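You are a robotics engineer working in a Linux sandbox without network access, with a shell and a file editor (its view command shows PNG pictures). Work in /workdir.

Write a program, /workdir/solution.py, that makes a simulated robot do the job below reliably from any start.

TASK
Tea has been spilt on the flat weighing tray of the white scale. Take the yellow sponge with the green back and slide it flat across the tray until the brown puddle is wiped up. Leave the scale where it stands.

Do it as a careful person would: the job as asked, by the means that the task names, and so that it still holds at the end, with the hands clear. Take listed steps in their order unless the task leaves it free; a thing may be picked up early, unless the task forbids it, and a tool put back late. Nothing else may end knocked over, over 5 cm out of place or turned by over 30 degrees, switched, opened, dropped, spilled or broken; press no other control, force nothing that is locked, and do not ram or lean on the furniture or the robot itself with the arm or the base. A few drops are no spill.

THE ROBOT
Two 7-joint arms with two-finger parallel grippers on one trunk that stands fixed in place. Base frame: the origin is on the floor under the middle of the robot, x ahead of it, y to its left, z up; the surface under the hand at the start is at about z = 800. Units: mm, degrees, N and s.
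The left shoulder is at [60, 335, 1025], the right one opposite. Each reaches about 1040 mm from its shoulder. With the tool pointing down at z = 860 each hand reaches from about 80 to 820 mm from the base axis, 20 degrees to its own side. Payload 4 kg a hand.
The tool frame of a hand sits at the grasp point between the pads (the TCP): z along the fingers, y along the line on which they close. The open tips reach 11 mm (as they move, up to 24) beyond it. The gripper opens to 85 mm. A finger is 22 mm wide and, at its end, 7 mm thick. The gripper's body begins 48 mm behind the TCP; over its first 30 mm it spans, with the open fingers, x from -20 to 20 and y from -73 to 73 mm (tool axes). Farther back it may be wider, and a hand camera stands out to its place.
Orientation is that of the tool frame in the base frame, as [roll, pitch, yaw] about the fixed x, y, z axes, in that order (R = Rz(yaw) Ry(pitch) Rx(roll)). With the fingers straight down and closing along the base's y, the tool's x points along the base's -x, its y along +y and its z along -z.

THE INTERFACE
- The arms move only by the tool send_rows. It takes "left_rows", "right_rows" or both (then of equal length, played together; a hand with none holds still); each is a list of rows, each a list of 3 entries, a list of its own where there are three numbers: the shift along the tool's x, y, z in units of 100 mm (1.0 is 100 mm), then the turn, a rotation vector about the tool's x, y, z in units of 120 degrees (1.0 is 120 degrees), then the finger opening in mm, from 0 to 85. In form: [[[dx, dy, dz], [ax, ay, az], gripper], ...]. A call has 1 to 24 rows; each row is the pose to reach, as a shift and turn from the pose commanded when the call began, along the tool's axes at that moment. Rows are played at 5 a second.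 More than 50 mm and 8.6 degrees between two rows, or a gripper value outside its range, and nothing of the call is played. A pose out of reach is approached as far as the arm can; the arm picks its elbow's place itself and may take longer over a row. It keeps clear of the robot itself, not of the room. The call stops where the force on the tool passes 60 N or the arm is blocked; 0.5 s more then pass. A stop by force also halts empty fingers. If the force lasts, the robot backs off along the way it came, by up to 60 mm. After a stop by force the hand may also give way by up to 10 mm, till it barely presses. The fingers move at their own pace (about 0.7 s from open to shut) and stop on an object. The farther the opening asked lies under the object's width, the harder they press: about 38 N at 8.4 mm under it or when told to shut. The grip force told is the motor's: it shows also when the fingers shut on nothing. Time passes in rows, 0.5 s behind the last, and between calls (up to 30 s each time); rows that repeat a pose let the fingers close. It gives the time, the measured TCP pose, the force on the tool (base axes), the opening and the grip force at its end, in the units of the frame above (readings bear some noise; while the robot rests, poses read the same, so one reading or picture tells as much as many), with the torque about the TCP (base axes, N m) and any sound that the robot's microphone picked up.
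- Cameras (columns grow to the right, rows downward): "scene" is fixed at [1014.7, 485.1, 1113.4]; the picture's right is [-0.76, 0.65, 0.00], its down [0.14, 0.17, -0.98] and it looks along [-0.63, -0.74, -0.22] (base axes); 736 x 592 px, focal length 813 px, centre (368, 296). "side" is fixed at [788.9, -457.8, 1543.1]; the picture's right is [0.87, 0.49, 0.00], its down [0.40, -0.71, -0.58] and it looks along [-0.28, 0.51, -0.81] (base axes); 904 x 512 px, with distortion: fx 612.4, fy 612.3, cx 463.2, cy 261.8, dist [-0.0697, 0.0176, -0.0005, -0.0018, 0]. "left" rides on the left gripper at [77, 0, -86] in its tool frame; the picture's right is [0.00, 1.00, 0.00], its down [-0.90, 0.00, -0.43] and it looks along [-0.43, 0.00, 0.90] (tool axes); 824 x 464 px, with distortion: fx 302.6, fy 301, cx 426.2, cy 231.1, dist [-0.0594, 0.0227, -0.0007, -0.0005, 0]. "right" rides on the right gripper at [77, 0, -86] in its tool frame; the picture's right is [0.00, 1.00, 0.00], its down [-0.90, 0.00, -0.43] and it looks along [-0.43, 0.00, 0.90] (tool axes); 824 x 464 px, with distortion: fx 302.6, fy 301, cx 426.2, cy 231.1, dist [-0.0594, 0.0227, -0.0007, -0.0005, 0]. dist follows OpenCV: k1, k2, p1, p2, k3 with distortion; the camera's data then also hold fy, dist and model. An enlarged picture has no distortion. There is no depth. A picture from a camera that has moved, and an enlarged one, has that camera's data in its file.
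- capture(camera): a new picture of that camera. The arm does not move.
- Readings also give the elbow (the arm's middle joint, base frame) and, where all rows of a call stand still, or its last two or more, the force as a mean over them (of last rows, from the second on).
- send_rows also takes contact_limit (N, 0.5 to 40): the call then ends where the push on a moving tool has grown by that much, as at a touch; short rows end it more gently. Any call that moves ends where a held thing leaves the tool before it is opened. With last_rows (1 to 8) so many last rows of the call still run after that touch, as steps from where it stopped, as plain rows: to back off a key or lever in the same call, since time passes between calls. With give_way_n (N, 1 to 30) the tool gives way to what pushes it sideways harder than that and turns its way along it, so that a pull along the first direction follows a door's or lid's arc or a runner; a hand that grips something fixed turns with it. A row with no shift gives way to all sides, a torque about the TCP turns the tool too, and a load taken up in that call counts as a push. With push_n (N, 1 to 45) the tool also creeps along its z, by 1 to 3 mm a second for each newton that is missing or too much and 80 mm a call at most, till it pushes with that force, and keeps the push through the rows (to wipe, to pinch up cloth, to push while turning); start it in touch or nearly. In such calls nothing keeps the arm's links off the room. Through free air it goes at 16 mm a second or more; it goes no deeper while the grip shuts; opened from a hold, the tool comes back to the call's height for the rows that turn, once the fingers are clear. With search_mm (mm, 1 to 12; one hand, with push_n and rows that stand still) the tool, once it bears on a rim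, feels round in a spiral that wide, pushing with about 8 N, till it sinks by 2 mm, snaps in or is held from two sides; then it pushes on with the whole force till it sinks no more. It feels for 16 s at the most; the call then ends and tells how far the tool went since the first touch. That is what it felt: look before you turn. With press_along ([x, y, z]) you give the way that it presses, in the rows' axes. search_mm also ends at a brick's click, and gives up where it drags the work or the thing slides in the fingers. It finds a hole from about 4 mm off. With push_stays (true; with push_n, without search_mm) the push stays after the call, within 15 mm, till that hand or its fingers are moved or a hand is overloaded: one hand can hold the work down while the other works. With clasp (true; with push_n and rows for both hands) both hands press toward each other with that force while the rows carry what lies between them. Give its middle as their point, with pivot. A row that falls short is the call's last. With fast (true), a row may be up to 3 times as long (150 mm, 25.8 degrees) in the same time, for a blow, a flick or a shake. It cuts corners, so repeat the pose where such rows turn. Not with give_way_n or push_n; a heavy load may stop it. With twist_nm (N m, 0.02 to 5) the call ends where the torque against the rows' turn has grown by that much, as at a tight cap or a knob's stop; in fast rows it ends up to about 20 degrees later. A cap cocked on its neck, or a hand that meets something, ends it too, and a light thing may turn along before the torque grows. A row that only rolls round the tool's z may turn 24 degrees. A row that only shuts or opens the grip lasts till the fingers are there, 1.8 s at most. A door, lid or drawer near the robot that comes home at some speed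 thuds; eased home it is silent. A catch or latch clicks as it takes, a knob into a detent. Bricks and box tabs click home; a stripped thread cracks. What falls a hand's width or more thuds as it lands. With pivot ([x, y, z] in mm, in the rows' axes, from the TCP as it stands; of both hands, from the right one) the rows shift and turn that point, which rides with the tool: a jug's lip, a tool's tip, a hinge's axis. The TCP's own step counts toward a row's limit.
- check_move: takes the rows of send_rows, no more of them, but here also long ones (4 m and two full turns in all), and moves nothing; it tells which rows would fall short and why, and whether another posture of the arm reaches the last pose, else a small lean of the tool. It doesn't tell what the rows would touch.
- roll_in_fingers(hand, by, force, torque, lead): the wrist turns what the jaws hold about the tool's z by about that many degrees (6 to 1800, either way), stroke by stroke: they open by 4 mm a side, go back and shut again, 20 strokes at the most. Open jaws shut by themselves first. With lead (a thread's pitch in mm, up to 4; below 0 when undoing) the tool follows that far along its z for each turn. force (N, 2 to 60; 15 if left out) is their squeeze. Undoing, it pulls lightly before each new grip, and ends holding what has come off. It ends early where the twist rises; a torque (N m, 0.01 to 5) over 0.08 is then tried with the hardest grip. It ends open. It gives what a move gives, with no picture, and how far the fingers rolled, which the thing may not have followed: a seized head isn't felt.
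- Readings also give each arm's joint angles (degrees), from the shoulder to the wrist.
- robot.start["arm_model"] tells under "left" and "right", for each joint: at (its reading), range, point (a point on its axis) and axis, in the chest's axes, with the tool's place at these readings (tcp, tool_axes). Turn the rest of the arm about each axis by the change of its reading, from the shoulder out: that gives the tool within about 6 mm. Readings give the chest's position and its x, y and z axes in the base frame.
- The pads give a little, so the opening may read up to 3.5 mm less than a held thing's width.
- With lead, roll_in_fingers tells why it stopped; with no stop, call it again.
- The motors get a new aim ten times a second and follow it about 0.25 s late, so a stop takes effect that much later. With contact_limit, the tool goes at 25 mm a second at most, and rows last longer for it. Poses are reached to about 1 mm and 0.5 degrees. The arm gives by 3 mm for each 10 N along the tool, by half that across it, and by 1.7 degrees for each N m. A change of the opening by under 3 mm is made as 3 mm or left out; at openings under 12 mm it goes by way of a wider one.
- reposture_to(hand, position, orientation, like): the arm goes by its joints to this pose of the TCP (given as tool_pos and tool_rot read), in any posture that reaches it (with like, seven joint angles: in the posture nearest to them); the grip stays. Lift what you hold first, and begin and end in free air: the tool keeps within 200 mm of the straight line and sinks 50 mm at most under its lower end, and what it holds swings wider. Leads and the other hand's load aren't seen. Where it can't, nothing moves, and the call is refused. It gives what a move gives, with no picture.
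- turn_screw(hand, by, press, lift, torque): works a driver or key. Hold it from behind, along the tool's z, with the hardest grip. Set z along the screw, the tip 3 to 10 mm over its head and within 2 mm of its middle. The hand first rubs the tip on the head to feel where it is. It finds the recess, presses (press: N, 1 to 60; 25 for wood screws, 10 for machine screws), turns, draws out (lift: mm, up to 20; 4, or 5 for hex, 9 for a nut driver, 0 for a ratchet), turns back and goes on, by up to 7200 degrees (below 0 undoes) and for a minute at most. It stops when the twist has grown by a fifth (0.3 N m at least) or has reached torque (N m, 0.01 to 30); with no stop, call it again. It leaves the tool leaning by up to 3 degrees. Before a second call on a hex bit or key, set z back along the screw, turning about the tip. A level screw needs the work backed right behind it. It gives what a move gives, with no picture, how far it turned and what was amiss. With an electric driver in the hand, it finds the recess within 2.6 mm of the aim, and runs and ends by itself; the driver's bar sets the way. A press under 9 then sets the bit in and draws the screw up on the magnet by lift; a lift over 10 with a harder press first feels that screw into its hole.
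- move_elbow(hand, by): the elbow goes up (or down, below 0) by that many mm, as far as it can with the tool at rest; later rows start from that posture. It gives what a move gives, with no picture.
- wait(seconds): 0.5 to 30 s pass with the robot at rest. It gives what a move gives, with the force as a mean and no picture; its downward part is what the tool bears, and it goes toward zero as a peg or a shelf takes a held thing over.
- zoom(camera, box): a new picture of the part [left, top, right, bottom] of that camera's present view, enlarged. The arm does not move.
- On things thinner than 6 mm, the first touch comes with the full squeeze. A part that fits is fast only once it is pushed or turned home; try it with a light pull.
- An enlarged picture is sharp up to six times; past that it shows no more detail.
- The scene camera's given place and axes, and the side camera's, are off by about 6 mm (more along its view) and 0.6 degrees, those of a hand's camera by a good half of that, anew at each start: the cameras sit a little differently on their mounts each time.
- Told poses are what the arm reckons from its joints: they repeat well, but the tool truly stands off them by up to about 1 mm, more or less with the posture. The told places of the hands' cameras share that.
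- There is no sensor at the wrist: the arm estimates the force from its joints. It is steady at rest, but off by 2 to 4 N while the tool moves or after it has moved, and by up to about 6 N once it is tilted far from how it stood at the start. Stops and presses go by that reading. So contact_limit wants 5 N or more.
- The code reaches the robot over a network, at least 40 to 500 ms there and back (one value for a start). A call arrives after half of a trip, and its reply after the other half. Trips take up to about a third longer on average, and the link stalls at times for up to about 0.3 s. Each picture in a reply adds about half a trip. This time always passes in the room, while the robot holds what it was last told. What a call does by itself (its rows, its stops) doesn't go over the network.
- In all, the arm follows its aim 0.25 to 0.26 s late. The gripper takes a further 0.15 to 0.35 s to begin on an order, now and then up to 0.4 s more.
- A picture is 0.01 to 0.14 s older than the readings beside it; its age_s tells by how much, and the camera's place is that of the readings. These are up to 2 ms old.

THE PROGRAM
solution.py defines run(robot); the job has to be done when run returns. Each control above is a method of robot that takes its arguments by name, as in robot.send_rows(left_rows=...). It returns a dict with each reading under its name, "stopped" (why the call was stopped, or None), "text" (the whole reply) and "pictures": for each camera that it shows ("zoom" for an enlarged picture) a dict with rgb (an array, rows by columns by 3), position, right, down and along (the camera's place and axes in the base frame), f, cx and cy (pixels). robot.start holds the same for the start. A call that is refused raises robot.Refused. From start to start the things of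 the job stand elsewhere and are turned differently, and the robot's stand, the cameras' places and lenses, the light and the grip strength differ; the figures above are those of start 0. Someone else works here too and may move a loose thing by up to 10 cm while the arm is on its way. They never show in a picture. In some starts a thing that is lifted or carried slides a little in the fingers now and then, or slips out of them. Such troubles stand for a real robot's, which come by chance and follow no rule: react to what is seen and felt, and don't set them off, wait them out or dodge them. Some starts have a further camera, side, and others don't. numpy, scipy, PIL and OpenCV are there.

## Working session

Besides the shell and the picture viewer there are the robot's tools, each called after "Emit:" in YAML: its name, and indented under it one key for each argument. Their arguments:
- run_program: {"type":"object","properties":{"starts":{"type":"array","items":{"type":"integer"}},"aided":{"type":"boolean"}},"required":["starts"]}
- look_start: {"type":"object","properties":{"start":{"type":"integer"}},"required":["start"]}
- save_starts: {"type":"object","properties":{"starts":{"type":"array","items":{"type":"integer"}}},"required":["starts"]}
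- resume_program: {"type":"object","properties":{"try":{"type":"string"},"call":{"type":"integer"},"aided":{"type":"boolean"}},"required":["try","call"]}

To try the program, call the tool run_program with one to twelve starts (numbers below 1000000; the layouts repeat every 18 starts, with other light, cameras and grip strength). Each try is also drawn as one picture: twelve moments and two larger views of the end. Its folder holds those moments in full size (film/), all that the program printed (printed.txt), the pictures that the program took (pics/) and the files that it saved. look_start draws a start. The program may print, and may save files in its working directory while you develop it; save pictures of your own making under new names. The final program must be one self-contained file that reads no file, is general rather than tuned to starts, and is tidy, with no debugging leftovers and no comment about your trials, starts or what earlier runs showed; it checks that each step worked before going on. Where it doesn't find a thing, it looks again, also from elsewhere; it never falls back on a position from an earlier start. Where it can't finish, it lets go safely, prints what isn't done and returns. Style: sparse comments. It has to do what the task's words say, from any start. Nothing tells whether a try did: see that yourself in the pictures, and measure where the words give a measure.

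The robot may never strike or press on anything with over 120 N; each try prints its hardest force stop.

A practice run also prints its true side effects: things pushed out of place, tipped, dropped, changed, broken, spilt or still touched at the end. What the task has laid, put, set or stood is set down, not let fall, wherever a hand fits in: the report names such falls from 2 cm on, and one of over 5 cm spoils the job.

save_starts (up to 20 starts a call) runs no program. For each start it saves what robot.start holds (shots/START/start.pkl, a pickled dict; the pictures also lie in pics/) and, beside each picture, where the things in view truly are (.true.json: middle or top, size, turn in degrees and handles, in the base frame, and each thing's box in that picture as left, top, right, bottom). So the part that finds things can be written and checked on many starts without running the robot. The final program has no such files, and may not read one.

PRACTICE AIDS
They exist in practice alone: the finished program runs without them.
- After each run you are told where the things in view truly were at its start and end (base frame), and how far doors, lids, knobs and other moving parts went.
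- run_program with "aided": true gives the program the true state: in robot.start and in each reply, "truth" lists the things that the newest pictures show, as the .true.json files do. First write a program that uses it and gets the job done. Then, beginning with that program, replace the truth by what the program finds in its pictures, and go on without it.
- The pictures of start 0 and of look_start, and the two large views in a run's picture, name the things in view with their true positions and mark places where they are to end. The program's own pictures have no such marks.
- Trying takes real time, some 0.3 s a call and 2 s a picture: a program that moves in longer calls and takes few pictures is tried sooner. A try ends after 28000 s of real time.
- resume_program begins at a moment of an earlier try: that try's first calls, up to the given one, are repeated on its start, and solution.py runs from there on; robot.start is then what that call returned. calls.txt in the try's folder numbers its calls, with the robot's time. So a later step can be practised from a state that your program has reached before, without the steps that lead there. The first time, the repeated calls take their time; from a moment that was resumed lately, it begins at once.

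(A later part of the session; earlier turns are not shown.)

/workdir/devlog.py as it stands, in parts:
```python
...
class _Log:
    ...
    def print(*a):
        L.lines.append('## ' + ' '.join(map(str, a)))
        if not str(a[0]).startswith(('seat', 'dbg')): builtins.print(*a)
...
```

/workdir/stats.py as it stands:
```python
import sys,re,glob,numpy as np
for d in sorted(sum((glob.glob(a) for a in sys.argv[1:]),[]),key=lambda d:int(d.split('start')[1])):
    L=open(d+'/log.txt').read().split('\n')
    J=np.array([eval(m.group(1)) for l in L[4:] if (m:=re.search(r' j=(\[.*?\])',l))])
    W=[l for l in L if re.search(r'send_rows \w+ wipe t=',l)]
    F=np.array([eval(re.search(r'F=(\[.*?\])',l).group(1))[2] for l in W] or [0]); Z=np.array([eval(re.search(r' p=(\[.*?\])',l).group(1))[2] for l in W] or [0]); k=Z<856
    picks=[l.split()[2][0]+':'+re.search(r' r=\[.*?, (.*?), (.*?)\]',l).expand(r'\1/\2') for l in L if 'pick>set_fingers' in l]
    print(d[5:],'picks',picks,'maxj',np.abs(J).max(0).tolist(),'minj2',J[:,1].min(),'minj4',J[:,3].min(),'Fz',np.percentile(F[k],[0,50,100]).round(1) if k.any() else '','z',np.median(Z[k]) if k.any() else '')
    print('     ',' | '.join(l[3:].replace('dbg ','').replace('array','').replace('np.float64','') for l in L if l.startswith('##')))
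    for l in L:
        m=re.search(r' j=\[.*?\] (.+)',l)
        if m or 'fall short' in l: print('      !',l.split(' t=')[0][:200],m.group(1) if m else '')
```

```bash
cd /workdir && grep -A22 INJECT runs/010_start114/log.txt | cut -c1-420; python3 stats.py 'runs/010_*' | sed 's/the force on the tool changed.*//; s/\[\[-8[0-9.]*, -5[0-9.]*\]\]//g' | grep -v "^      tray" | cut -c1-260 | grep -v "start114" | head -30; grep -h "dbg there" runs/010_*/log.txt | sed 's/.*(\[//; s/[],)]//g' | awk '{d=sqrt($1*$1+$2*$2); if(d>m)m=d; if($3<a||!a)a=$3; if($4>b)b=$4} END{print m,a,b,NR}'
```

```text
## INJECT ('drop', 'wipe', 1, 0.45, 40)
28 send_rows right wipe t=58.5 p=[720.3, 21.3, 903.3] r=[180.0, -40.1, 7.5] F=[-1.9, 0.6, -0.3] w=44.9 g=0.1 j=[41, 46, 12, 77, 24, 22, -48] the held thing left the tool
## Trying again: the sponge slipped out of the fingers.
29 send_rows right let_go>release>set_fingers t=60.9 p=[720.2, 21.4, 903.4] r=[180.0, -40.1, 7.5] F=[-1.9, 0.6, -0.4] w=80.1 g=0.0 j=[41, 46, 12, 77, 24, 22, -48] 
30 send_rows right let_go>release>rise_to t=62.2 p=[720.2, 21.5, 963.9] r=[180.0, -40.1, 7.5] F=[-2.7, 0.4, 0.9] w=80.1 g=0.2 j=[39, 42, 8, 73, 23, 30, -44] 
31 send_rows right survey>look_from>travel>withdraw t=63.6 p=[679.8, 21.3, 999.5] r=[179.9, -40.2, 7.6] F=[-1.0, -0.6, -0.6] w=80.1 g=0.1 j=[43, 35, 10, 78, 24, 32, -46] 
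32 send_rows right survey>look_from>travel t=65.1 p=[559.5, -0.5, 1030.1] r=[179.7, -42.4, 0.2] F=[-1.2, 1.2, -0.1] w=80.1 g=0.0 j=[65, 24, 24, 96, 35, 35, -69] 
33 capture right survey>look_from>look 
## dbg tray [829.   0.] 0.1 220 169 138 [[-84.0, -55.0]]
34 capture right find_sponge>look 
35 check_move right relocate>can_reach every row is in reach
36 send_rows right relocate>pick>travel t=68.4 p=[698.1, 20.3, 1017.0] r=[179.7, -20.0, 8.3] F=[-1.0, -0.4, 0.5] w=80.1 g=0.1 j=[30, 49, -6, 40, 14, 73, -27] 
37 send_rows right relocate>pick t=69.7 p=[699.2, 20.1, 946.6] r=[179.6, -20.1, 8.2] F=[-2.7, 0.8, 3.0] w=80.1 g=0.0 j=[29, 50, -5, 50, 14, 61, -29] 
38 capture right relocate>pick>aim>look 
39 send_rows right relocate>pick t=71.3 p=[692.3, 21.6, 902.0] r=[179.7, -20.0, 6.4] F=[-1.6, 0.3, 1.3] w=80.1 g=0.1 j=[31, 51, -4, 56, 15, 55, -33] 
40 capture right relocate>pick>aim>look 
41 send_rows right relocate>pick t=72.9 p=[712.8, 22.5, 884.6] r=[179.7, -19.9, 6.3] F=[-1.3, -0.8, 2.5] w=80.1 g=0.0 j=[30, 55, -4, 51, 15, 56, -32] 
42 send_rows right relocate>pick t=75.4 p=[713.1, 22.5, 846.5] r=[179.7, -19.9, 6.4] F=[-1.1, -1.1, 4.0] w=80.1 g=0.0 j=[30, 57, -3, 54, 15, 51, -33] 
43 capture right relocate>pick>look 
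## dbg there ([2.7, 0.1], 74, 73)
44 send_rows right relocate>pick>set_fingers t=78.1 p=[713.4, 23.0, 849.0] r=[179.8, -20.1, 6.4] F=[-2.1, -1.5, 4.4] w=47.6 g=6.1 j=[30, 57, -3, 54, 15, 51, -33] 
45 capture right relocate>pick>look 
## dbg there ([4.5, 2.4], 77, 70)
010_start102 picks ['r:-40.2/71.0', 'r:-40.1/17.9', 'r:-40.0/17.6', 'r:0.1/17.6'] maxj [75, 63, 73, 118, 56, 100, 85] minj2 10 minj4 21 Fz [4.9 6.  7.5] z 846.5
      ! 49 send_rows right wipe the held thing left the tool
010_start103 picks ['r:-40.2/24.9', 'r:0.0/6.4', 'r:-40.2/17.3', 'r:-0.3/17.4'] maxj [87, 62, 60, 129, 56, 102, 85] minj2 16 minj4 24 Fz [4.6 6.  7.8] z 845.5
      ! 27 send_rows right wipe the held thing left the tool
010_start111 picks ['l:-40.4/-15.0', 'l:-39.9/-16.2', 'l:-0.1/-15.4'] maxj [105, 62, 88, 129, 149, 92, 158] minj2 12 minj4 68 Fz [-0.5  3.4  5.8] z 845.7
      ! 29 send_rows left wipe the held thing left the tool
      ! 117 send_rows left relocate>put_down stopped in row 5 (left hand): 
      ! 28 send_rows right wipe the held thing left the tool
      ! 50 send_rows right relocate>put_down stopped in row 5 (right hand): 
      ! 133 send_rows right survey>look_from>travel>withdraw right hand out of reach, approached as far as the arm can: row 1 (row 1: joint 4 at its end (1 is at the shoulder); short by 23.0 mm and 0.0 degrees)
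      ! 134 send_rows right survey>look_from>travel>withdraw right hand out of reach, approached as far as the arm can: row 1 (row 1: joint 4 at its end (1 is at the shoulder); short by 12.0 mm and 0.0 degrees)
      ! 135 send_rows right survey>look_from>travel>withdraw right hand out of reach, approached as far as the arm can: row 1 (row 1: joint 4 at its end (1 is at the shoulder); short by 11.0 mm and 0.0 degrees)
      ! 136 send_rows right survey>look_from>travel>withdraw right hand out of reach, approached as far as the arm can: row 1 (row 1: joint 4 at its end (1 is at the shoulder); short by 12.0 mm and 1.0 degrees)
      ! 137 send_rows right survey>look_from>travel>withdraw right hand out of reach, approached as far as the arm can: row 1 (row 1: joint 4 at its end (1 is at the shoulder); short by 11.0 mm and 0.0 degrees)
      ! 138 send_rows right survey>look_from>travel>withdraw right hand out of reach, approached as far as the arm can: row 1 (row 1: joint 4 at its end (1 is at the shoulder); short by 10.0 mm and 0.0 degrees)
      ! 139 send_rows right survey>look_from>travel>withdraw right hand out of reach, approached as far as the arm can: row 1 (row 1: joint 4 at its end (1 is at the shoulder); short by 11.0 mm and 0.0 degrees)
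010_start115 picks ['l:-39.9/-51.2', 'r:-20.3/3.6', 'l:-40.2/-20.2', 'l:0.1/-19.0'] maxj [49, 71, 92, 122, 145, 117, 175] minj2 18 minj4 36 Fz [4.4 5.2 6.1] z 847.5
      ! 29 send_rows left wipe the held thing left the tool
      ! 38 check_move left relocate>can_reach left hand would fall short: row 1 (row 1: joint 4 at its end (1 is at the shoulder); short by 5.0 mm and 0.0 degrees; another posture of the arm reaches the last  
      ! 113 send_rows left put_down stopped in row 5 (left hand): 
      ! 140 send_rows left park>park>unwind>withdraw left hand out of reach, approached as far as the arm can: row 12 (row 12: joint 6, 7 at its end (1 is at the shoulder); short by 19.0 mm and 0.0 degrees)
010_start117 picks ['r:-0.2/29.1', 'r:-40.3/18.6', 'r:-0.2/11.2', 'r:-39.9/19.0', 'r:0.0/18.3'] maxj [43, 65, 62, 128, 134, 102, 152] minj2 6 minj4 27 Fz [5.3 6.7 9.4] z 843.2
      ! 49 send_rows right wipe the held thing left the tool
      ! 80 send_rows right relocate>put_down stopped in row 5 (right hand): 
7.14493 69 73 48
```

```bash
cd /workdir && grep -E "^1(2[89]|3[0-9]|4[0-2]) " runs/010_start114/log.txt | sed 's/F=.*j=/j=/' | cut -c1-330;  grep -E "^1(3[89]|4[0-2]) " runs/010_start115/log.txt | sed 's/F=.*j=/j=/' | cut -c1-200
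```

```text
128 send_rows right relocate>put_down>carry t=201.1 p=[615.1, -6.8, 861.1] r=[-179.8, -0.2, -18.8] j=[30, 54, 0, 53, 0, 71, -48] 
129 send_rows right relocate>put_down>carry t=206.0 p=[482.4, 253.3, 860.8] r=[179.7, -0.1, 81.0] j=[53, 76, -14, 6, 14, 97, 25] 
130 send_rows right relocate>put_down t=208.1 p=[482.2, 254.1, 828.1] r=[179.6, -0.2, 80.9] j=[52, 74, -14, 15, 14, 89, 24] 
131 send_rows right relocate>put_down>release>set_fingers t=210.5 p=[482.2, 253.8, 824.9] r=[-179.9, 0.0, 80.9] j=[52, 75, -14, 14, 13, 90, 24] 
132 send_rows right put_down>release>rise_to t=212.4 p=[480.8, 251.8, 884.5] r=[179.6, -0.4, 80.8] j=[53, 75, -10, 2, 11, 101, 26] 
133 send_rows right survey>look_from>travel>withdraw t=213.3 p=[480.7, 251.7, 884.3] r=[179.6, -0.3, 80.8] j=[53, 76, -11, 2, 11, 101, 26] right hand out of reach, approached as far as the arm can: row 1 (row 1: joint 4 at its end (1 is at the shoulder); short by 23.0 mm and 0.0 degrees)
134 send_rows right survey>look_from>travel>withdraw t=214.4 p=[479.8, 250.7, 895.8] r=[179.6, -0.6, 80.9] j=[54, 75, -10, 1, 10, 102, 26] right hand out of reach, approached as far as the arm can: row 1 (row 1: joint 4 at its end (1 is at the shoulder); short by 12.0 mm and 0.0 degrees)
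135 send_rows right survey>look_from>travel>withdraw t=215.5 p=[478.5, 249.7, 905.6] r=[179.5, -0.8, 80.9] j=[54, 74, -10, 1, 10, 103, 26] right hand out of reach, approached as far as the arm can: row 1 (row 1: joint 4 at its end (1 is at the shoulder); short by 11.0 mm and 0.0 degrees)
136 send_rows right survey>look_from>travel>withdraw t=216.6 p=[478.0, 248.0, 917.2] r=[179.7, -1.3, 80.8] j=[53, 72, -11, 3, 10, 102, 26] right hand out of reach, approached as far as the arm can: row 1 (row 1: joint 4 at its end (1 is at the shoulder); short by 12.0 mm and 1.0 degrees)
137 send_rows right survey>look_from>travel>withdraw t=217.7 p=[477.0, 246.8, 926.3] r=[179.7, -1.4, 80.9] j=[53, 73, -11, 1, 10, 104, 26] right hand out of reach, approached as far as the arm can: row 1 (row 1: joint 4 at its end (1 is at the shoulder); short by 11.0 mm and 0.0 degrees)
138 send_rows right survey>look_from>travel>withdraw t=218.8 p=[476.6, 245.5, 935.5] r=[179.9, -1.8, 80.8] j=[53, 71, -11, 2, 10, 104, 26] right hand out of reach, approached as far as the arm can: row 1 (row 1: joint 4 at its end (1 is at the shoulder); short by 10.0 mm and 0.0 degrees)
139 send_rows right survey>look_from>travel>withdraw t=219.9 p=[475.0, 243.6, 945.4] r=[179.8, -2.0, 80.9] j=[53, 71, -11, 1, 10, 105, 26] right hand out of reach, approached as far as the arm can: row 1 (row 1: joint 4 at its end (1 is at the shoulder); short by 11.0 mm and 0.0 degrees)
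140 send_rows right survey>look_from>travel t=223.7 p=[560.3, 0.7, 1030.7] r=[-179.6, -42.1, 0.1] j=[69, 24, 30, 96, 29, 33, -65] 
141 capture right survey>look_from>look 
142 capture right find_sponge>look 
138 send_rows left relocate>put_down>release>set_fingers t=210.1 p=[538.7, 101.2, 825.6] r=[-179.9, 0.4, -51.2] j=[-6, 62, -67, 84, -120, -73, 163] 
139 send_rows left put_down>release>rise_to t=211.4 p=[538.3, 101.3, 886.3] r=[-179.9, 0.4, -51.2] j=[-6, 58, -70, 80, -125, -79, 166] 
140 send_rows left park>park>unwind>withdraw t=214.4 p=[538.8, 99.4, 1131.6] r=[180.0, 0.4, -51.2] j=[2, 51, -92, 45, -118, -117, 175] left hand out of reach, approached as far as the arm can: row 12 
141 reposture_to left survey>look_from>park>park>unwind t=228.6 p=[500.4, 400.1, 1149.5] r=[179.7, 0.0, 0.1] j=[-20, 19, -18, 64, 5, 96, 4] 
142 send_rows left park>park>travel t=229.7 p=[499.9, 399.7, 1080.4] r=[-179.8, 0.1, 0.1] j=[-20, 19, -17, 77, 6, 84, 3] 
```

```bash
cd /workdir && for d in runs/00[789]_* runs/010_*; do python3 - $d <<'EOF'
import sys,re
d=sys.argv[1]; prev={}
for l in open(d+'/log.txt'):
    m=re.search(r'^(\d+) \w+ (\w+) (\S+) t=.*p=(\[.*?\]) r=(\[.*?\]).* j=(\[.*?\])',l)
    if not m: continue
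    j=eval(m.group(6)); h=m.group(2)
    if h in prev and (prev[h][0][5]<0)!=(j[5]<0) and int(m.group(1))>4: print(d[5:],m.group(1),h,m.group(3),prev[h][1],prev[h][0],'->',m.group(4),m.group(5),j)
    prev[h]=(j,m.group(4))
EOF
done; grep -E "^(9[0-9]|10[0-9]|11[0-6]) send" runs/010_start115/log.txt | sed 's/F=.*j=/j=/' | cut -c1-170 | tail -14
```

```text
007_start13 11 right pick [550.5, -205.4, 997.3] [-40, 19, -58, 119, 36, 12, -18] -> [550.9, -204.4, 926.3] [-179.8, -40.4, 25.3] [-10, 20, -22, 126, 40, -6, -23]
007_start13 22 right wipe>carry [567.5, -195.5, 862.2] [4, 30, -5, 127, 26, -18, -11] -> [569.4, -50.6, 862.7] [-179.6, -40.5, 0.0] [70, 42, 43, 113, -27, 1, -17]
007_start13 24 right wipe>tea_in_sight [621.0, -50.6, 862.5] [63, 44, 40, 105, -25, 5, -15] -> [621.0, -50.2, 868.9] [-179.6, -51.1, 0.1] [68, 47, 42, 112, -28, -11, -18]
007_start13 26 right wipe>tea_in_sight [621.0, -50.2, 868.9] [68, 47, 42, 112, -28, -11, -18] -> [621.2, -51.1, 862.8] [-179.6, -40.2, -0.1] [63, 44, 40, 104, -25, 5, -15]
007_start13 57 right wipe>tea_in_sight [620.6, -51.3, 862.6] [62, 43, 38, 105, -20, 4, -19] -> [620.7, -51.4, 868.3] [-179.4, -51.3, -0.1] [69, 47, 43, 112, -24, -11, -22]
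007_start13 59 right wipe>tea_in_sight [620.7, -51.4, 868.3] [69, 47, 43, 112, -24, -11, -22] -> [620.7, -50.1, 863.6] [-179.6, -40.4, 0.1] [62, 44, 39, 105, -21, 5, -19]
007_start13 61 right put_down>carry [568.3, -51.2, 863.5] [70, 41, 42, 113, -22, 1, -21] -> [566.8, -195.4, 862.1] [-179.8, -40.6, 25.1] [4, 30, -4, 127, 28, -19, -12]
007_start13 65 right look_from>travel>rise_to [566.8, -195.6, 886.6] [0, 26, -9, 126, 30, -13, -15] -> [566.2, -195.9, 999.0] [-179.7, -40.3, 25.0] [-33, 19, -52, 116, 32, 13, -15]
007_start17 38 left pick [536.3, 10.6, 927.7] [48, 25, 8, 114, 73, 12, -93] -> [543.5, 11.4, 883.4] [180.0, -39.7, -17.8] [71, 37, 44, 116, 71, -10, -99]
007_start17 48 left wipe>carry [560.9, 5.2, 862.3] [71, 42, 46, 114, 67, -14, -97] -> [561.2, 3.5, 861.9] [-179.8, -39.7, 0.3] [61, 39, 21, 105, 61, 17, -104]
007_start17 50 left wipe>tea_in_sight [613.6, 3.7, 862.4] [52, 42, 15, 98, 57, 19, -94] -> [613.7, 3.2, 868.3] [-179.6, -51.1, -0.3] [81, 57, 58, 106, 70, -5, -127]
007_start17 52 left wipe>tea_in_sight [613.7, 3.2, 868.3] [81, 57, 58, 106, 70, -5, -127] -> [612.8, 3.4, 862.8] [179.9, -39.9, 0.2] [50, 41, 11, 98, 62, 20, -99]
007_start17 83 left put_down>carry [561.1, 3.7, 863.4] [59, 38, 17, 106, 66, 19, -108] -> [560.8, 5.1, 862.6] [-179.7, -39.7, -18.4] [74, 44, 52, 114, 71, -18, -102]
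007_start2 38 left pick [549.5, 66.4, 927.2] [52, 24, 24, 118, 72, 0, -88] -> [548.0, 66.0, 882.2] [-179.4, -40.0, -17.8] [68, 36, 48, 122, 58, -16, -81]
007_start2 47 left wipe>carry [565.9, 60.3, 862.3] [66, 41, 48, 119, 57, -20, -80] -> [569.4, 56.5, 862.5] [-179.9, -39.9, -0.1] [66, 40, 37, 112, 51, 3, -93]
007_start2 49 left wipe>tea_in_sight [621.8, 56.5, 861.8] [55, 41, 27, 104, 50, 8, -87] -> [621.7, 55.2, 867.9] [-179.5, -51.1, -0.5] [78, 57, 61, 112, 46, -14, -100]
007_start2 51 left wipe>tea_in_sight [621.7, 55.2, 867.9] [78, 57, 61, 112, 46, -14, -100] -> [622.0, 57.0, 862.5] [-179.5, -40.0, 0.0] [53, 40, 24, 104, 58, 10, -94]
007_start2 80 left wipe>tea_in_sight [622.4, 56.9, 862.1] [49, 40, 18, 104, 67, 13, -101] -> [621.7, 56.3, 868.8] [-179.5, -51.2, -0.3] [82, 63, 71, 112, 60, -21, -119]
007_start2 113 left survey>look_from>park>park>unwind [426.8, 34.2, 1138.7] [76, 47, 103, 63, 126, -117, -175] -> [499.9, 400.0, 1149.6] [179.9, -0.1, -0.2] [-20, 19, -17, 64, 5, 96, 4]
007_start3 44 left wipe [701.2, 107.9, 845.8] [16, 43, -5, 99, 126, 5, -125] -> [729.6, 108.0, 845.4] [-179.7, -40.2, -18.2] [19, 45, 2, 93, 123, -1, -124]
007_start3 56 left wipe [730.2, 109.0, 862.8] [24, 43, 10, 93, 118, -6, -122] -> [566.7, 53.8, 862.5] [-179.9, -40.2, 0.1] [61, 38, 27, 112, 79, 9, -119]
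007_start3 62 left put_down [436.8, -51.0, 862.4] [93, 40, 47, 119, 77, 0, -124] -> [437.3, -51.4, 830.9] [-179.8, -40.3, -14.7] [94, 47, 50, 120, 44, -6, -95]
007_start3 64 left put_down>release>rise_to [436.7, -50.9, 829.9] [95, 47, 50, 120, 43, -6, -95] -> [436.8, -50.9, 890.7] [-179.8, -40.3, -14.7] [91, 34, 43, 118, 46, 6, -90]
007_start7 15 left pick [522.8, 119.4, 927.0] [-26, 30, -47, 120, -23, 6, 63] -> [519.3, 116.5, 882.3] [180.0, -40.0, -51.6] [-24, 37, -47, 123, -21, -2, 64]
007_start7 65 left park>travel>rise_to [532.1, 101.0, 887.2] [-19, 36, -44, 120, -14, -1, 55] -> [531.6, 100.5, 998.8] [180.0, -39.9, -51.4] [-24, 21, -47, 112, -17, 20, 50]
008_start216 36 left pick [542.7, 3.4, 928.6] [50, 26, 11, 112, 67, 10, -87] -> [538.9, 5.2, 883.3] [179.9, -39.9, -18.0] [72, 37, 43, 116, 68, -9, -96]
008_start216 45 left wipe>carry [559.0, -0.7, 863.6] [71, 42, 45, 113, 66, -13, -96] -> [564.4, -1.6, 863.9] [179.9, -40.3, 0.1] [62, 40, 22, 105, 60, 16, -104]
008_start216 47 left wipe>tea_in_sight [617.1, -2.1, 863.8] [53, 42, 16, 97, 56, 19, -94] -> [616.8, -2.1, 870.3] [-180.0, -51.2, 0.4] [79, 55, 54, 105, 66, -2, -122]
008_start216 49 left wipe>tea_in_sight [616.8, -2.1, 870.3] [79, 55, 54, 105, 66, -2, -122] -> [617.3, -1.7, 864.0] [-179.9, -40.0, 0.0] [51, 42, 14, 97, 58, 20, -95]
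008_start216 82 left wipe>tea_in_sight [616.5, -1.4, 864.9] [50, 42, 11, 97, 62, 21, -99] -> [616.7, -1.8, 870.3] [179.8, -51.2, 0.2] [81, 57, 58, 105, 77, -6, -135]
008_start216 84 left wipe>tea_in_sight [616.7, -1.8, 870.3] [81, 57, 58, 105, 77, -6, -135] -> [616.9, -1.8, 864.3] [180.0, -40.3, 0.2] [51, 42, 13, 97, 59, 20, -97]
008_start216 86 left put_down>carry [564.6, -1.7, 864.7] [60, 39, 19, 105, 63, 18, -106] -> [558.4, -0.5, 864.1] [-179.8, -40.1, -18.2] [75, 44, 51, 113, 71, -17, -102]
008_start221 25 right wipe>tea_in_sight [616.2, -1.1, 863.1] [70, 48, 45, 98, -26, 12, -21] -> [616.0, -1.6, 869.8] [180.0, -50.8, 0.0] [77, 52, 50, 105, -28, -1, -25]
008_start221 27 right wipe>tea_in_sight [616.0, -1.6, 869.8] [77, 52, 50, 105, -28, -1, -25] -> [615.7, -1.2, 863.3] [-179.9, -40.0, -0.1] [70, 48, 45, 98, -25, 12, -22]
008_start221 56 right wipe>tea_in_sight [616.3, -2.8, 863.9] [69, 48, 44, 98, -20, 12, -27] -> [616.2, -2.1, 869.9] [180.0, -50.7, -0.3] [77, 53, 50, 105, -22, -1, -31]
008_start221 58 right wipe>tea_in_sight [616.2, -2.1, 869.9] [77, 53, 50, 105, -22, -1, -31] -> [616.3, -1.5, 863.9] [-179.7, -39.8, -0.6] [69, 48, 44, 98, -20, 12, -27]
008_start224 15 right pick [467.6, -91.0, 882.1] [-26, 38, -53, 126, 51, 0, 0] -> [476.2, -72.9, 865.1] [-179.8, -39.8, 62.4] [-17, 38, -44, 125, 49, -4, 0]
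008_start224 22 right wipe>carry [477.2, -73.4, 862.8] [-16, 38, -42, 125, 49, -5, 0] -> [565.6, -49.5, 862.1] [179.9, -39.6, 0.3] [71, 42, 44, 112, -33, 3, -11]
008_start224 24 right wipe>tea_in_sight [618.3, -50.2, 861.7] [64, 45, 42, 104, -31, 7, -9] -> [618.4, -50.7, 867.7] [-179.7, -50.7, 0.1] [67, 46, 40, 112, -33, -11, -12]
008_start224 26 right wipe>tea_in_sight [618.4, -50.7, 867.7] [67, 46, 40, 112, -33, -11, -12] -> [618.5, -50.1, 861.9] [179.7, -40.1, 0.5] [64, 45, 41, 104, -31, 6, -9]
008_start224 55 right wipe>tea_in_sight [618.0, -50.6, 862.3] [63, 44, 40, 105, -25, 5, -15] -> [618.2, -50.1, 867.6] [180.0, -50.9, 0.3] [68, 47, 41, 112, -31, -11, -14]
008_start224 57 right wipe>tea_in_sight [618.2, -50.1, 867.6] [68, 47, 41, 112, -31, -11, -14] -> [618.2, -50.4, 861.2] [179.9, -39.9, 0.3] [64, 44, 41, 104, -29, 6, -12]
008_start224 59 right put_down>carry [565.7, -50.7, 862.6] [71, 42, 43, 113, -30, 2, -14] -> [476.0, -73.1, 862.8] [179.9, -39.7, 62.6] [-16, 38, -42, 125, 50, -5, -2]
008_start224 62 right put_down>release>rise_to [476.5, -73.0, 830.6] [-9, 40, -31, 126, 47, -13, 1] -> [476.3, -72.9, 890.3] [-180.0, -39.8, 62.6] [-23, 38, -53, 124, 51, 2, -3]
008_start227 65 left wipe>press [700.3, 63.7, 847.3] [26, 44, 3, 95, 89, 1, -95] -> [700.7, 63.6, 846.3] [180.0, -40.2, -18.1] [32, 44, 13, 96, 84, -3, -93]
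008_start227 67 left wipe [700.7, 63.5, 846.1] [32, 44, 13, 96, 84, -3, -93] -> [728.0, 62.4, 845.9] [179.9, -40.1, -18.2] [16, 47, -11, 89, 77, 10, -75]
008_start230 12 left pick [491.6, -2.9, 999.0] [28, 14, -13, 114, 39, 13, -43] -> [492.3, -3.3, 929.2] [-179.9, -40.4, -33.4] [55, 22, 20, 121, 49, -4, -57]
008_start230 23 left wipe>carry [507.8, -8.9, 864.6] [62, 34, 33, 122, 41, -19, -53] -> [566.9, -1.4, 864.5] [179.5, -40.2, 0.1] [71, 43, 38, 105, 20, 9, -67]
008_start230 25 left wipe>tea_in_sight [619.9, -1.7, 864.6] [62, 45, 32, 97, 20, 12, -63] -> [620.5, -1.8, 870.8] [179.4, -51.2, 0.5] [78, 54, 52, 105, 17, -1, -72]
008_start230 27 left wipe>tea_in_sight [620.5, -1.8, 870.8] [78, 54, 52, 105, 17, -1, -72] -> [620.8, -1.1, 865.5] [179.8, -40.4, 0.3] [62, 44, 31, 97, 26, 12, -69]
008_start230 60 left wipe>tea_in_sight [620.0, -1.0, 865.7] [61, 44, 30, 97, 28, 12, -70] -> [620.0, -1.4, 870.9] [179.7, -51.3, 0.3] [78, 54, 52, 105, 25, -1, -80]
008_start230 62 left wipe>tea_in_sight [620.0, -1.4, 870.9] [78, 54, 52, 105, 25, -1, -80] -> [620.1, -1.3, 865.1] [179.8, -40.4, 0.1] [60, 44, 29, 97, 32, 13, -74]
008_start230 64 left put_down>carry [567.5, -1.3, 865.4] [70, 42, 36, 105, 31, 10, -78] -> [507.0, -8.2, 864.4] [-179.6, -40.4, -34.0] [67, 36, 39, 123, 48, -22, -60]
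008_start230 68 left park>travel>rise_to [508.0, -8.8, 893.4] [62, 30, 31, 121, 54, -14, -63] -> [508.0, -7.8, 999.9] [179.9, -40.2, -33.7] [13, 18, -31, 111, 51, 18, -51]
008_start231 35 left pick [546.1, 48.4, 929.3] [53, 24, 22, 117, 55, 1, -71] -> [549.2, 55.5, 883.2] [180.0, -40.0, -18.9] [64, 34, 41, 120, 53, -13, -73]
008_start231 44 left wipe>carry [568.1, 48.8, 863.9] [62, 38, 40, 118, 51, -16, -72] -> [569.9, 44.3, 863.9] [179.7, -40.0, 0.0] [67, 40, 37, 111, 39, 4, -82]
008_start231 46 left wipe>tea_in_sight [623.3, 43.7, 864.0] [56, 42, 28, 103, 39, 8, -77] -> [622.9, 43.6, 870.0] [180.0, -50.9, -0.4] [77, 54, 57, 111, 38, -10, -91]
008_start231 48 left wipe>tea_in_sight [622.9, 43.6, 870.0] [77, 54, 57, 111, 38, -10, -91] -> [623.2, 43.8, 864.4] [-179.8, -40.2, -0.5] [56, 41, 27, 103, 46, 9, -84]
008_start231 79 left wipe>tea_in_sight [622.6, 44.1, 863.6] [54, 41, 25, 103, 51, 9, -88] -> [622.8, 44.3, 870.4] [179.9, -51.2, 0.0] [79, 57, 62, 111, 50, -13, -105]
008_start231 81 left wipe>tea_in_sight [622.8, 44.3, 870.4] [79, 57, 62, 111, 50, -13, -105] -> [622.8, 43.6, 864.9] [-179.8, -40.2, -0.6] [51, 40, 21, 102, 61, 12, -96]
008_start231 83 left put_down>carry [571.0, 44.3, 864.1] [64, 39, 32, 111, 63, 7, -104] -> [568.0, 49.3, 864.3] [-179.9, -39.9, -19.2] [70, 44, 55, 118, 64, -25, -90]
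009_start103 11 right pick [547.3, -205.5, 998.8] [-40, 18, -58, 119, 35, 12, -19] -> [547.9, -206.0, 928.4] [179.7, -40.2, 25.2] [-9, 20, -21, 126, 40, -5, -24]
009_start103 22 right wipe>carry [567.0, -195.8, 863.4] [7, 29, -2, 127, 29, -18, -14] -> [567.0, -51.6, 862.8] [179.7, -40.2, 0.8] [71, 42, 43, 113, -22, 2, -21]
009_start103 24 right wipe>tea_in_sight [618.9, -52.0, 862.7] [63, 44, 39, 105, -21, 5, -19] -> [619.6, -52.6, 869.0] [180.0, -51.0, 0.6] [69, 47, 43, 112, -24, -11, -22]
009_start103 26 right wipe>tea_in_sight [619.6, -52.6, 869.0] [69, 47, 43, 112, -24, -11, -22] -> [619.1, -51.9, 863.2] [179.4, -40.3, 1.0] [63, 44, 40, 105, -21, 5, -19]
009_start103 28 right let_go>put_down>carry [663.7, -34.6, 864.0] [53, 44, 31, 97, -18, 6, -13] -> [566.7, -36.1, 863.7] [-179.9, -40.2, 6.1] [66, 39, 37, 113, -20, -1, -17]
009_start103 33 right look_from>travel>rise_to [562.2, -53.3, 902.9] [48, 28, 19, 117, -6, -3, -8] -> [563.1, -53.2, 998.9] [-180.0, -39.9, 18.9] [56, 18, 29, 109, -4, 14, -9]
009_start103 41 right pick [531.8, -64.1, 926.8] [57, 23, 28, 120, -3, 0, -13] -> [531.0, -63.3, 882.1] [179.9, -39.4, 17.8] [53, 29, 23, 123, -3, -8, -14]
009_start103 50 right wipe>carry [549.8, -56.0, 861.7] [50, 33, 20, 120, -3, -10, -15] -> [565.2, -50.7, 861.6] [-179.8, -39.7, -0.1] [70, 41, 43, 112, -19, 2, -24]
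009_start103 52 right wipe>tea_in_sight [617.8, -50.3, 861.2] [63, 44, 39, 104, -18, 6, -22] -> [618.5, -50.1, 867.9] [179.7, -50.4, 0.3] [70, 48, 45, 111, -21, -8, -25]
009_start103 54 right wipe>tea_in_sight [618.5, -50.1, 867.9] [70, 48, 45, 111, -21, -8, -25] -> [617.8, -49.8, 861.8] [-179.9, -39.6, -0.2] [63, 44, 39, 104, -18, 6, -22]
009_start103 83 right wipe>tea_in_sight [617.4, -51.1, 861.8] [63, 44, 39, 104, -15, 6, -25] -> [618.3, -51.3, 867.5] [179.7, -50.7, 0.1] [71, 49, 45, 112, -19, -9, -29]
009_start103 85 right wipe>tea_in_sight [618.3, -51.3, 867.5] [71, 49, 45, 112, -19, -9, -29] -> [617.9, -49.9, 861.6] [179.8, -39.7, -0.1] [63, 44, 39, 104, -15, 6, -25]
009_start103 87 right put_down>carry [565.5, -50.7, 861.9] [71, 42, 43, 112, -16, 3, -28] -> [549.8, -56.2, 862.2] [180.0, -39.7, 17.4] [51, 33, 21, 120, -2, -10, -17]
009_start103 91 right look_from>travel>rise_to [550.4, -56.4, 887.0] [51, 29, 21, 119, -1, -5, -16] -> [551.0, -56.4, 998.6] [-179.7, -39.4, 17.7] [58, 17, 30, 111, 1, 14, -15]
009_start104 12 left pick [491.6, -5.3, 999.1] [28, 15, -14, 113, 38, 15, -42] -> [491.4, -4.8, 929.0] [-179.8, -39.9, -33.1] [54, 22, 18, 120, 51, -2, -59]
009_start104 23 left wipe>carry [506.5, -16.5, 864.3] [64, 35, 33, 121, 44, -18, -57] -> [569.3, -0.8, 863.3] [179.9, -39.9, 0.6] [70, 43, 36, 104, 24, 11, -72]
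009_start104 29 left let_go>put_down>carry [701.7, 32.7, 864.7] [37, 44, 12, 90, 34, 8, -54] -> [567.1, 32.7, 864.2] [-179.7, -39.9, -10.1] [65, 39, 36, 113, 28, -2, -61]
009_start104 33 left put_down>release>rise_to [563.1, -0.8, 841.7] [62, 41, 32, 113, 30, -8, -57] -> [562.6, -0.1, 901.7] [179.9, -39.9, -17.8] [58, 32, 25, 111, 32, 1, -55]
009_start104 44 left pick [548.3, 4.7, 927.7] [57, 27, 21, 111, 40, 6, -60] -> [547.1, 2.8, 882.3] [-179.9, -39.7, -18.5] [63, 34, 31, 114, 38, -3, -63]
009_start104 53 left wipe>carry [565.9, -3.8, 862.8] [62, 38, 31, 112, 40, -6, -66] -> [568.9, -2.0, 862.7] [-179.7, -40.2, 0.5] [70, 43, 36, 104, 28, 11, -76]
009_start104 90 left put_down>carry [569.4, -1.0, 863.0] [67, 42, 32, 104, 39, 13, -85] -> [565.3, -3.4, 862.9] [-179.6, -39.9, -19.1] [63, 39, 33, 112, 49, -6, -75]
009_start104 94 left park>travel>rise_to [565.7, -3.5, 888.1] [59, 34, 27, 111, 53, -1, -76] -> [565.1, -3.9, 999.6] [-179.7, -40.1, -19.0] [38, 22, -3, 102, 42, 22, -56]
009_start106 38 left pick [490.3, 16.8, 929.7] [66, 22, 26, 121, 77, 6, -102] -> [495.7, 10.3, 884.6] [179.9, -39.9, -18.1] [85, 39, 57, 123, 67, -15, -100]
009_start106 48 left wipe>carry [511.2, 3.6, 864.8] [83, 44, 57, 121, 62, -19, -96] -> [511.5, 4.7, 865.0] [179.7, -40.1, 0.2] [72, 37, 29, 113, 63, 14, -112]
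009_start106 50 left wipe>tea_in_sight [563.9, 5.2, 864.7] [62, 39, 23, 106, 59, 15, -103] -> [564.4, 5.4, 871.2] [-179.9, -51.2, 0.1] [90, 57, 63, 113, 66, -7, -127]
009_start106 52 left wipe>tea_in_sight [564.4, 5.4, 871.2] [90, 57, 63, 113, 66, -7, -127] -> [564.1, 4.9, 865.6] [179.7, -39.9, 0.5] [59, 38, 18, 106, 65, 18, -107]
009_start111 155 left wipe [695.0, 103.7, 846.1] [14, 43, -8, 100, 121, 6, -119] -> [723.6, 102.9, 846.0] [179.8, -40.0, -18.5] [20, 45, 2, 94, 117, -1, -118]
009_start111 167 left wipe [724.9, 104.3, 863.4] [25, 43, 10, 93, 115, -7, -120] -> [560.6, 50.4, 864.0] [180.0, -40.1, -0.5] [55, 36, 18, 113, 85, 15, -123]
009_start114 74 right relocate>put_down>carry [837.4, -52.1, 863.3] [8, 60, -26, 61, 50, 26, -35] -> [613.4, -52.7, 863.6] [180.0, -40.2, 17.9] [50, 38, 29, 111, 52, -10, -70]
009_start114 75 right relocate>put_down>carry [613.4, -52.7, 863.6] [50, 38, 29, 111, 52, -10, -70] -> [609.2, 0.8, 862.5] [-179.9, -39.9, -18.1] [63, 48, 27, 87, 30, 32, -88]
009_start115 15 left pick [523.8, 123.5, 927.7] [-26, 30, -48, 120, -21, 6, 61] -> [524.1, 120.3, 882.5] [-179.8, -40.0, -51.1] [-24, 37, -47, 123, -19, -2, 62]
009_start115 62 left put_down>release>rise_to [536.9, 105.3, 836.7] [-18, 44, -42, 122, -9, -9, 54] -> [537.1, 104.9, 897.3] [179.7, -39.9, -50.9] [-20, 35, -45, 119, -11, 1, 51]
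009_start116 15 right pick [466.8, -92.1, 884.0] [-26, 37, -52, 126, 49, 0, 0] -> [476.4, -75.0, 866.3] [-180.0, -39.7, 62.3] [-18, 38, -44, 125, 48, -4, 0]
009_start116 22 right wipe>carry [476.4, -75.4, 864.3] [-16, 37, -42, 125, 50, -5, -2] -> [565.5, -47.8, 863.4] [180.0, -40.3, 0.0] [72, 42, 45, 112, -34, 3, -10]
009_start116 24 right wipe>tea_in_sight [618.4, -47.9, 863.4] [65, 45, 42, 104, -33, 6, -9] -> [617.7, -48.0, 869.1] [179.8, -51.1, 0.3] [69, 47, 41, 112, -35, -11, -11]
009_start116 26 right wipe>tea_in_sight [617.7, -48.0, 869.1] [69, 47, 41, 112, -35, -11, -11] -> [617.9, -48.1, 862.9] [179.9, -40.2, 0.3] [65, 45, 42, 104, -33, 6, -8]
009_start116 28 right let_go>put_down>carry [565.6, -48.6, 864.1] [72, 42, 44, 113, -33, 3, -10] -> [561.3, -48.8, 863.5] [179.7, -39.7, 17.9] [47, 33, 16, 118, -17, -9, 0]
009_start116 32 right look_from>travel>rise_to [561.7, -48.8, 897.3] [50, 29, 20, 117, -17, -4, 1] -> [561.8, -49.4, 998.7] [-179.9, -39.8, 17.9] [63, 20, 38, 109, -14, 15, -1]
009_start116 40 right pick [555.0, -51.2, 926.7] [54, 25, 26, 116, -17, 2, 0] -> [553.6, -50.5, 881.7] [-179.9, -39.5, 17.9] [49, 30, 18, 118, -17, -6, 0]
009_start116 50 right wipe>carry [565.8, -45.6, 862.4] [45, 34, 15, 117, -16, -9, 0] -> [564.4, -50.8, 861.7] [179.6, -39.4, 0.1] [72, 42, 45, 112, -33, 4, -10]
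009_start116 52 right wipe>tea_in_sight [617.8, -49.8, 862.2] [65, 45, 42, 104, -32, 7, -9] -> [617.1, -49.6, 867.8] [179.5, -50.6, 0.4] [69, 47, 41, 112, -34, -10, -11]
009_start116 54 right wipe>tea_in_sight [617.1, -49.6, 867.8] [69, 47, 41, 112, -34, -10, -11] -> [617.0, -50.0, 861.7] [179.6, -39.6, -0.2] [65, 45, 43, 104, -32, 7, -9]
009_start116 85 right wipe>tea_in_sight [617.5, -50.0, 862.1] [64, 44, 41, 104, -31, 7, -10] -> [617.0, -49.8, 867.5] [179.6, -50.3, 0.1] [68, 47, 41, 111, -37, -10, -8]
009_start116 87 right wipe>tea_in_sight [617.0, -49.8, 867.5] [68, 47, 41, 111, -37, -10, -8] -> [617.7, -49.9, 861.9] [179.9, -39.8, -0.2] [65, 45, 43, 104, -35, 7, -6]
009_start116 89 right put_down>carry [564.9, -50.1, 861.6] [72, 42, 45, 112, -36, 4, -8] -> [564.7, -45.4, 862.2] [179.9, -39.4, 18.2] [46, 34, 15, 117, -19, -8, 2]
009_start116 94 right look_from>travel>rise_to [572.6, -44.9, 887.2] [47, 31, 18, 115, -19, -4, 3] -> [573.6, -44.9, 999.3] [180.0, -39.6, 18.1] [61, 21, 36, 107, -15, 16, 0]
010_start102 24 right wipe>tea_in_sight [663.4, -46.4, 863.1] [54, 45, 31, 96, 8, 9, -46] -> [663.3, -45.7, 869.4] [179.9, -51.1, 0.1] [67, 52, 47, 104, 4, -6, -51]
010_start102 26 right wipe>tea_in_sight [663.3, -45.7, 869.4] [67, 52, 47, 104, 4, -6, -51] -> [663.9, -46.7, 863.0] [179.7, -40.2, 0.0] [54, 45, 32, 96, 9, 9, -46]
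010_start102 71 right relocate>put_down>carry [842.5, -16.5, 863.2] [21, 59, -3, 56, 13, 24, -14] -> [612.9, -16.1, 863.8] [-179.8, -39.9, 18.0] [47, 38, 19, 106, 9, -2, -28]
010_start102 76 right survey>look_from>travel>withdraw [608.8, -49.0, 889.0] [43, 33, 17, 110, 11, -1, -25] -> [608.2, -49.3, 1000.9] [-179.8, -40.1, 17.9] [40, 22, 12, 102, 11, 17, -22]
010_start102 84 right pick [591.0, -53.2, 928.7] [45, 27, 17, 110, 12, 3, -26] -> [591.5, -55.0, 884.3] [-179.8, -40.0, 17.6] [45, 33, 19, 113, 11, -4, -27]
010_start102 93 right wipe>carry [609.4, -49.7, 863.4] [43, 37, 17, 110, 11, -5, -26] -> [611.6, -48.2, 863.8] [-179.8, -40.0, 0.0] [63, 43, 38, 105, -2, 5, -37]
010_start102 95 right wipe>tea_in_sight [664.4, -48.5, 863.3] [55, 45, 33, 96, -2, 8, -35] -> [663.6, -48.1, 869.8] [-179.9, -51.0, 0.2] [65, 50, 45, 105, -5, -6, -40]
010_start102 97 right wipe>tea_in_sight [663.6, -48.1, 869.8] [65, 50, 45, 105, -5, -6, -40] -> [664.0, -48.7, 863.6] [-180.0, -39.9, 0.1] [54, 45, 32, 96, 1, 9, -39]
010_start102 126 right wipe>tea_in_sight [664.1, -49.1, 864.2] [54, 45, 32, 96, 3, 9, -41] -> [663.9, -47.6, 869.9] [179.8, -51.0, 0.4] [66, 51, 46, 104, 0, -6, -46]
010_start102 128 right wipe>tea_in_sight [663.9, -47.6, 869.9] [66, 51, 46, 104, 0, -6, -46] -> [664.5, -47.8, 863.3] [180.0, -39.7, 0.1] [54, 45, 31, 96, 4, 9, -41]
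010_start102 130 right put_down>carry [611.5, -48.6, 863.7] [62, 42, 37, 105, 3, 5, -43] -> [610.2, -49.7, 864.2] [180.0, -40.0, 17.8] [44, 37, 18, 110, 15, -5, -31]
010_start102 134 right survey>look_from>travel>withdraw [609.4, -49.2, 888.6] [43, 33, 17, 109, 15, -1, -30] -> [609.3, -49.2, 1000.0] [179.8, -39.7, 18.0] [36, 22, 6, 101, 18, 18, -28]
010_start103 11 right pick [546.6, -204.9, 998.9] [-41, 19, -60, 119, 34, 13, -17] -> [546.5, -205.2, 928.7] [-179.8, -39.9, 25.3] [-13, 20, -25, 126, 40, -4, -23]
010_start103 22 right wipe>carry [565.4, -195.0, 863.5] [6, 29, -3, 127, 28, -18, -14] -> [566.5, -50.4, 863.5] [180.0, -40.0, 0.1] [71, 42, 43, 112, -23, 3, -21]
010_start103 24 right wipe>tea_in_sight [618.7, -50.6, 863.1] [63, 44, 40, 104, -21, 6, -19] -> [618.8, -50.3, 869.5] [-179.7, -50.9, -0.1] [69, 47, 43, 112, -24, -10, -22]
010_start103 26 right wipe>tea_in_sight [618.8, -50.3, 869.5] [69, 47, 43, 112, -24, -10, -22] -> [619.5, -50.5, 862.8] [179.7, -40.1, 0.3] [63, 44, 40, 104, -21, 6, -19]
010_start103 60 right pick [543.3, -59.5, 928.6] [56, 24, 27, 119, 6, 0, -23] -> [542.6, -58.9, 882.9] [180.0, -40.0, 17.4] [54, 30, 25, 121, 4, -8, -24]
010_start103 69 right wipe>carry [562.5, -52.5, 863.7] [51, 34, 23, 118, 4, -9, -24] -> [566.1, -51.9, 863.1] [-179.6, -39.7, 0.0] [70, 41, 42, 113, -10, 2, -32]
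010_start103 71 right wipe>tea_in_sight [618.8, -51.7, 863.3] [61, 43, 37, 104, -9, 5, -30] -> [618.7, -52.5, 869.2] [-179.4, -50.7, -0.3] [71, 48, 46, 112, -13, -9, -34]
010_start103 73 right wipe>tea_in_sight [618.7, -52.5, 869.2] [71, 48, 46, 112, -13, -9, -34] -> [618.2, -52.0, 863.4] [179.9, -40.0, 0.0] [62, 43, 38, 104, -9, 5, -31]
010_start103 104 right wipe>tea_in_sight [618.1, -52.5, 863.5] [61, 43, 37, 105, -8, 5, -31] -> [619.2, -52.0, 870.3] [-179.7, -50.8, -0.2] [71, 48, 46, 112, -12, -9, -35]
010_start103 106 right wipe>tea_in_sight [619.2, -52.0, 870.3] [71, 48, 46, 112, -12, -9, -35] -> [618.7, -51.4, 863.5] [-179.8, -40.1, -0.1] [62, 43, 38, 105, -8, 5, -32]
010_start103 108 right put_down>carry [565.8, -52.2, 864.5] [70, 41, 42, 113, -9, 2, -34] -> [562.3, -51.9, 863.2] [-179.7, -40.1, 17.1] [51, 34, 22, 118, 4, -9, -23]
010_start103 112 right survey>look_from>travel>withdraw [562.4, -52.4, 888.8] [51, 30, 22, 117, 4, -5, -22] -> [562.5, -52.2, 1000.8] [-179.8, -39.9, 17.6] [54, 18, 25, 109, 6, 15, -20]
010_start111 34 left park>park>travel>withdraw [505.7, 52.2, 923.9] [56, 21, 20, 123, 113, 5, -132] -> [505.2, 52.4, 999.8] [179.6, -40.0, -18.0] [96, 25, 77, 118, 125, -22, -145]
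010_start111 53 left wipe>carry [505.3, 53.3, 863.5] [83, 45, 64, 127, 60, -27, -92] -> [510.3, 51.6, 863.7] [179.8, -40.1, 0.0] [80, 39, 46, 120, 64, 0, -112]
010_start111 55 left wipe>tea_in_sight [562.5, 51.0, 864.0] [66, 39, 35, 113, 64, 5, -106] -> [562.4, 51.1, 870.1] [179.9, -50.9, -0.1] [90, 60, 70, 120, 52, -18, -111]
010_start111 57 left wipe>tea_in_sight [562.4, 51.1, 870.1] [90, 60, 70, 120, 52, -18, -111] -> [562.8, 50.5, 864.3] [179.8, -40.0, -0.3] [65, 38, 33, 113, 70, 6, -112]
010_start111 58 left wipe [562.8, 50.5, 864.3] [65, 38, 33, 113, 70, 6, -112] -> [695.8, 104.8, 862.7] [179.7, -39.9, -18.1] [47, 47, 43, 100, 82, -26, -99]
010_start111 87 left wipe [725.6, 105.6, 862.9] [42, 48, 40, 94, 88, -25, -105] -> [562.6, 51.4, 864.2] [179.9, -40.0, -0.3] [64, 38, 31, 113, 73, 7, -114]
010_start111 88 left wipe>tea_in_sight [562.6, 51.4, 864.2] [64, 38, 31, 113, 73, 7, -114] -> [562.7, 51.0, 870.3] [179.6, -51.1, 0.1] [90, 62, 72, 120, 55, -21, -116]
010_start111 90 left wipe>tea_in_sight [562.7, 51.0, 870.3] [90, 62, 72, 120, 55, -21, -116] -> [562.1, 51.6, 864.2] [179.8, -39.9, -0.1] [61, 37, 26, 113, 78, 10, -118]
010_start114 65 left pick [614.9, -3.9, 867.4] [50, 39, 20, 103, 56, 0, -78] -> [614.7, -5.1, 829.6] [179.6, -40.0, -17.0] [57, 46, 32, 105, 54, -8, -81]
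010_start114 69 left pick [614.7, -5.0, 832.2] [58, 46, 32, 105, 53, -9, -81] -> [614.8, -3.9, 865.0] [179.6, -40.2, -17.1] [51, 40, 22, 104, 58, 0, -80]
010_start114 105 left put_down>carry [613.1, 0.8, 865.1] [51, 41, 13, 98, 59, 20, -97] -> [612.8, -3.9, 865.4] [179.6, -40.1, -17.4] [52, 40, 24, 104, 71, -2, -93]
010_start114 109 left put_down>release>rise_to [614.8, -5.4, 833.5] [61, 47, 38, 105, 63, -12, -92] -> [615.0, -3.4, 889.8] [180.0, -40.0, -17.4] [40, 36, 5, 102, 71, 9, -87]
010_start115 15 left pick [523.1, 123.6, 927.4] [-26, 30, -48, 120, -23, 7, 62] -> [524.1, 119.9, 882.7] [179.9, -39.8, -51.0] [-24, 37, -47, 122, -21, -2, 63]
010_start115 141 left survey>look_from>park>park>unwind [538.8, 99.4, 1131.6] [2, 51, -92, 45, -118, -117, 175] -> [500.4, 400.1, 1149.5] [179.7, 0.0, 0.1] [-20, 19, -18, 64, 5, 96, 4]
102 send_rows left wipe t=156.2 p=[840.0, -1.7, 847.4] r=[-179.5, -40.4, -18.1] j=[7, 69, -48, 54, -101, -40, 131] 
103 send_rows left wipe t=157.3 p=[828.7, -3.8, 847.5] r=[-179.6, -40.5, -18.1] j=[7, 68, -47, 58, -99, -39, 128] 
104 send_rows left wipe t=160.3 p=[826.0, 98.6, 847.3] r=[179.9, -40.4, -18.0] j=[-4, 64, -48, 69, -98, -32, 129] 
105 send_rows left wipe>rise_to t=161.9 p=[827.3, 101.8, 865.1] r=[-179.8, -40.1, -18.4] j=[-5, 63, -50, 68, -101, -35, 133] 
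106 send_rows left wipe t=165.5 p=[662.9, 47.5, 863.2] r=[-179.4, -40.2, -0.5] j=[12, 49, -38, 95, -86, -46, 75] 
107 send_rows left wipe>tea_in_sight t=166.8 p=[662.8, 47.3, 868.8] r=[-179.9, -51.2, -0.2] j=[16, 49, -34, 103, -66, -51, 52] 
109 send_rows left wipe>tea_in_sight t=168.5 p=[662.6, 47.8, 863.1] r=[-179.7, -40.0, -0.4] j=[12, 48, -36, 95, -87, -45, 75] 
110 send_rows left put_down>carry t=170.0 p=[610.2, 47.9, 863.0] r=[-179.7, -40.1, -0.3] j=[14, 45, -37, 103, -84, -47, 65] 
111 send_rows left put_down>carry t=171.7 p=[610.4, 52.5, 863.3] r=[-180.0, -40.4, -20.3] j=[3, 43, -38, 110, -68, -30, 73] 
112 send_rows left put_down>carry t=172.6 p=[614.3, 52.3, 863.0] r=[180.0, -40.3, -20.3] j=[3, 43, -39, 109, -69, -30, 74] 
113 send_rows left put_down t=175.1 p=[614.7, 51.3, 832.0] r=[-180.0, -40.4, -20.3] j=[3, 48, -39, 110, -61, -32, 67] stopped in row 5 (left hand): the force on the tool 
114 send_rows left put_down>release>set_fingers t=177.3 p=[613.9, 52.1, 831.1] r=[-179.4, -40.2, -20.7] j=[4, 48, -38, 110, -61, -33, 67] 
115 send_rows left put_down>release>rise_to t=178.6 p=[614.8, 51.2, 891.4] r=[-179.6, -40.0, -20.5] j=[4, 39, -37, 107, -80, -27, 83] 
116 send_rows left park>park>travel>withdraw t=180.2 p=[614.6, 51.2, 998.7] r=[-179.6, -39.9, -20.5] j=[-2, 31, -47, 100, -112, -33, 116] 
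```

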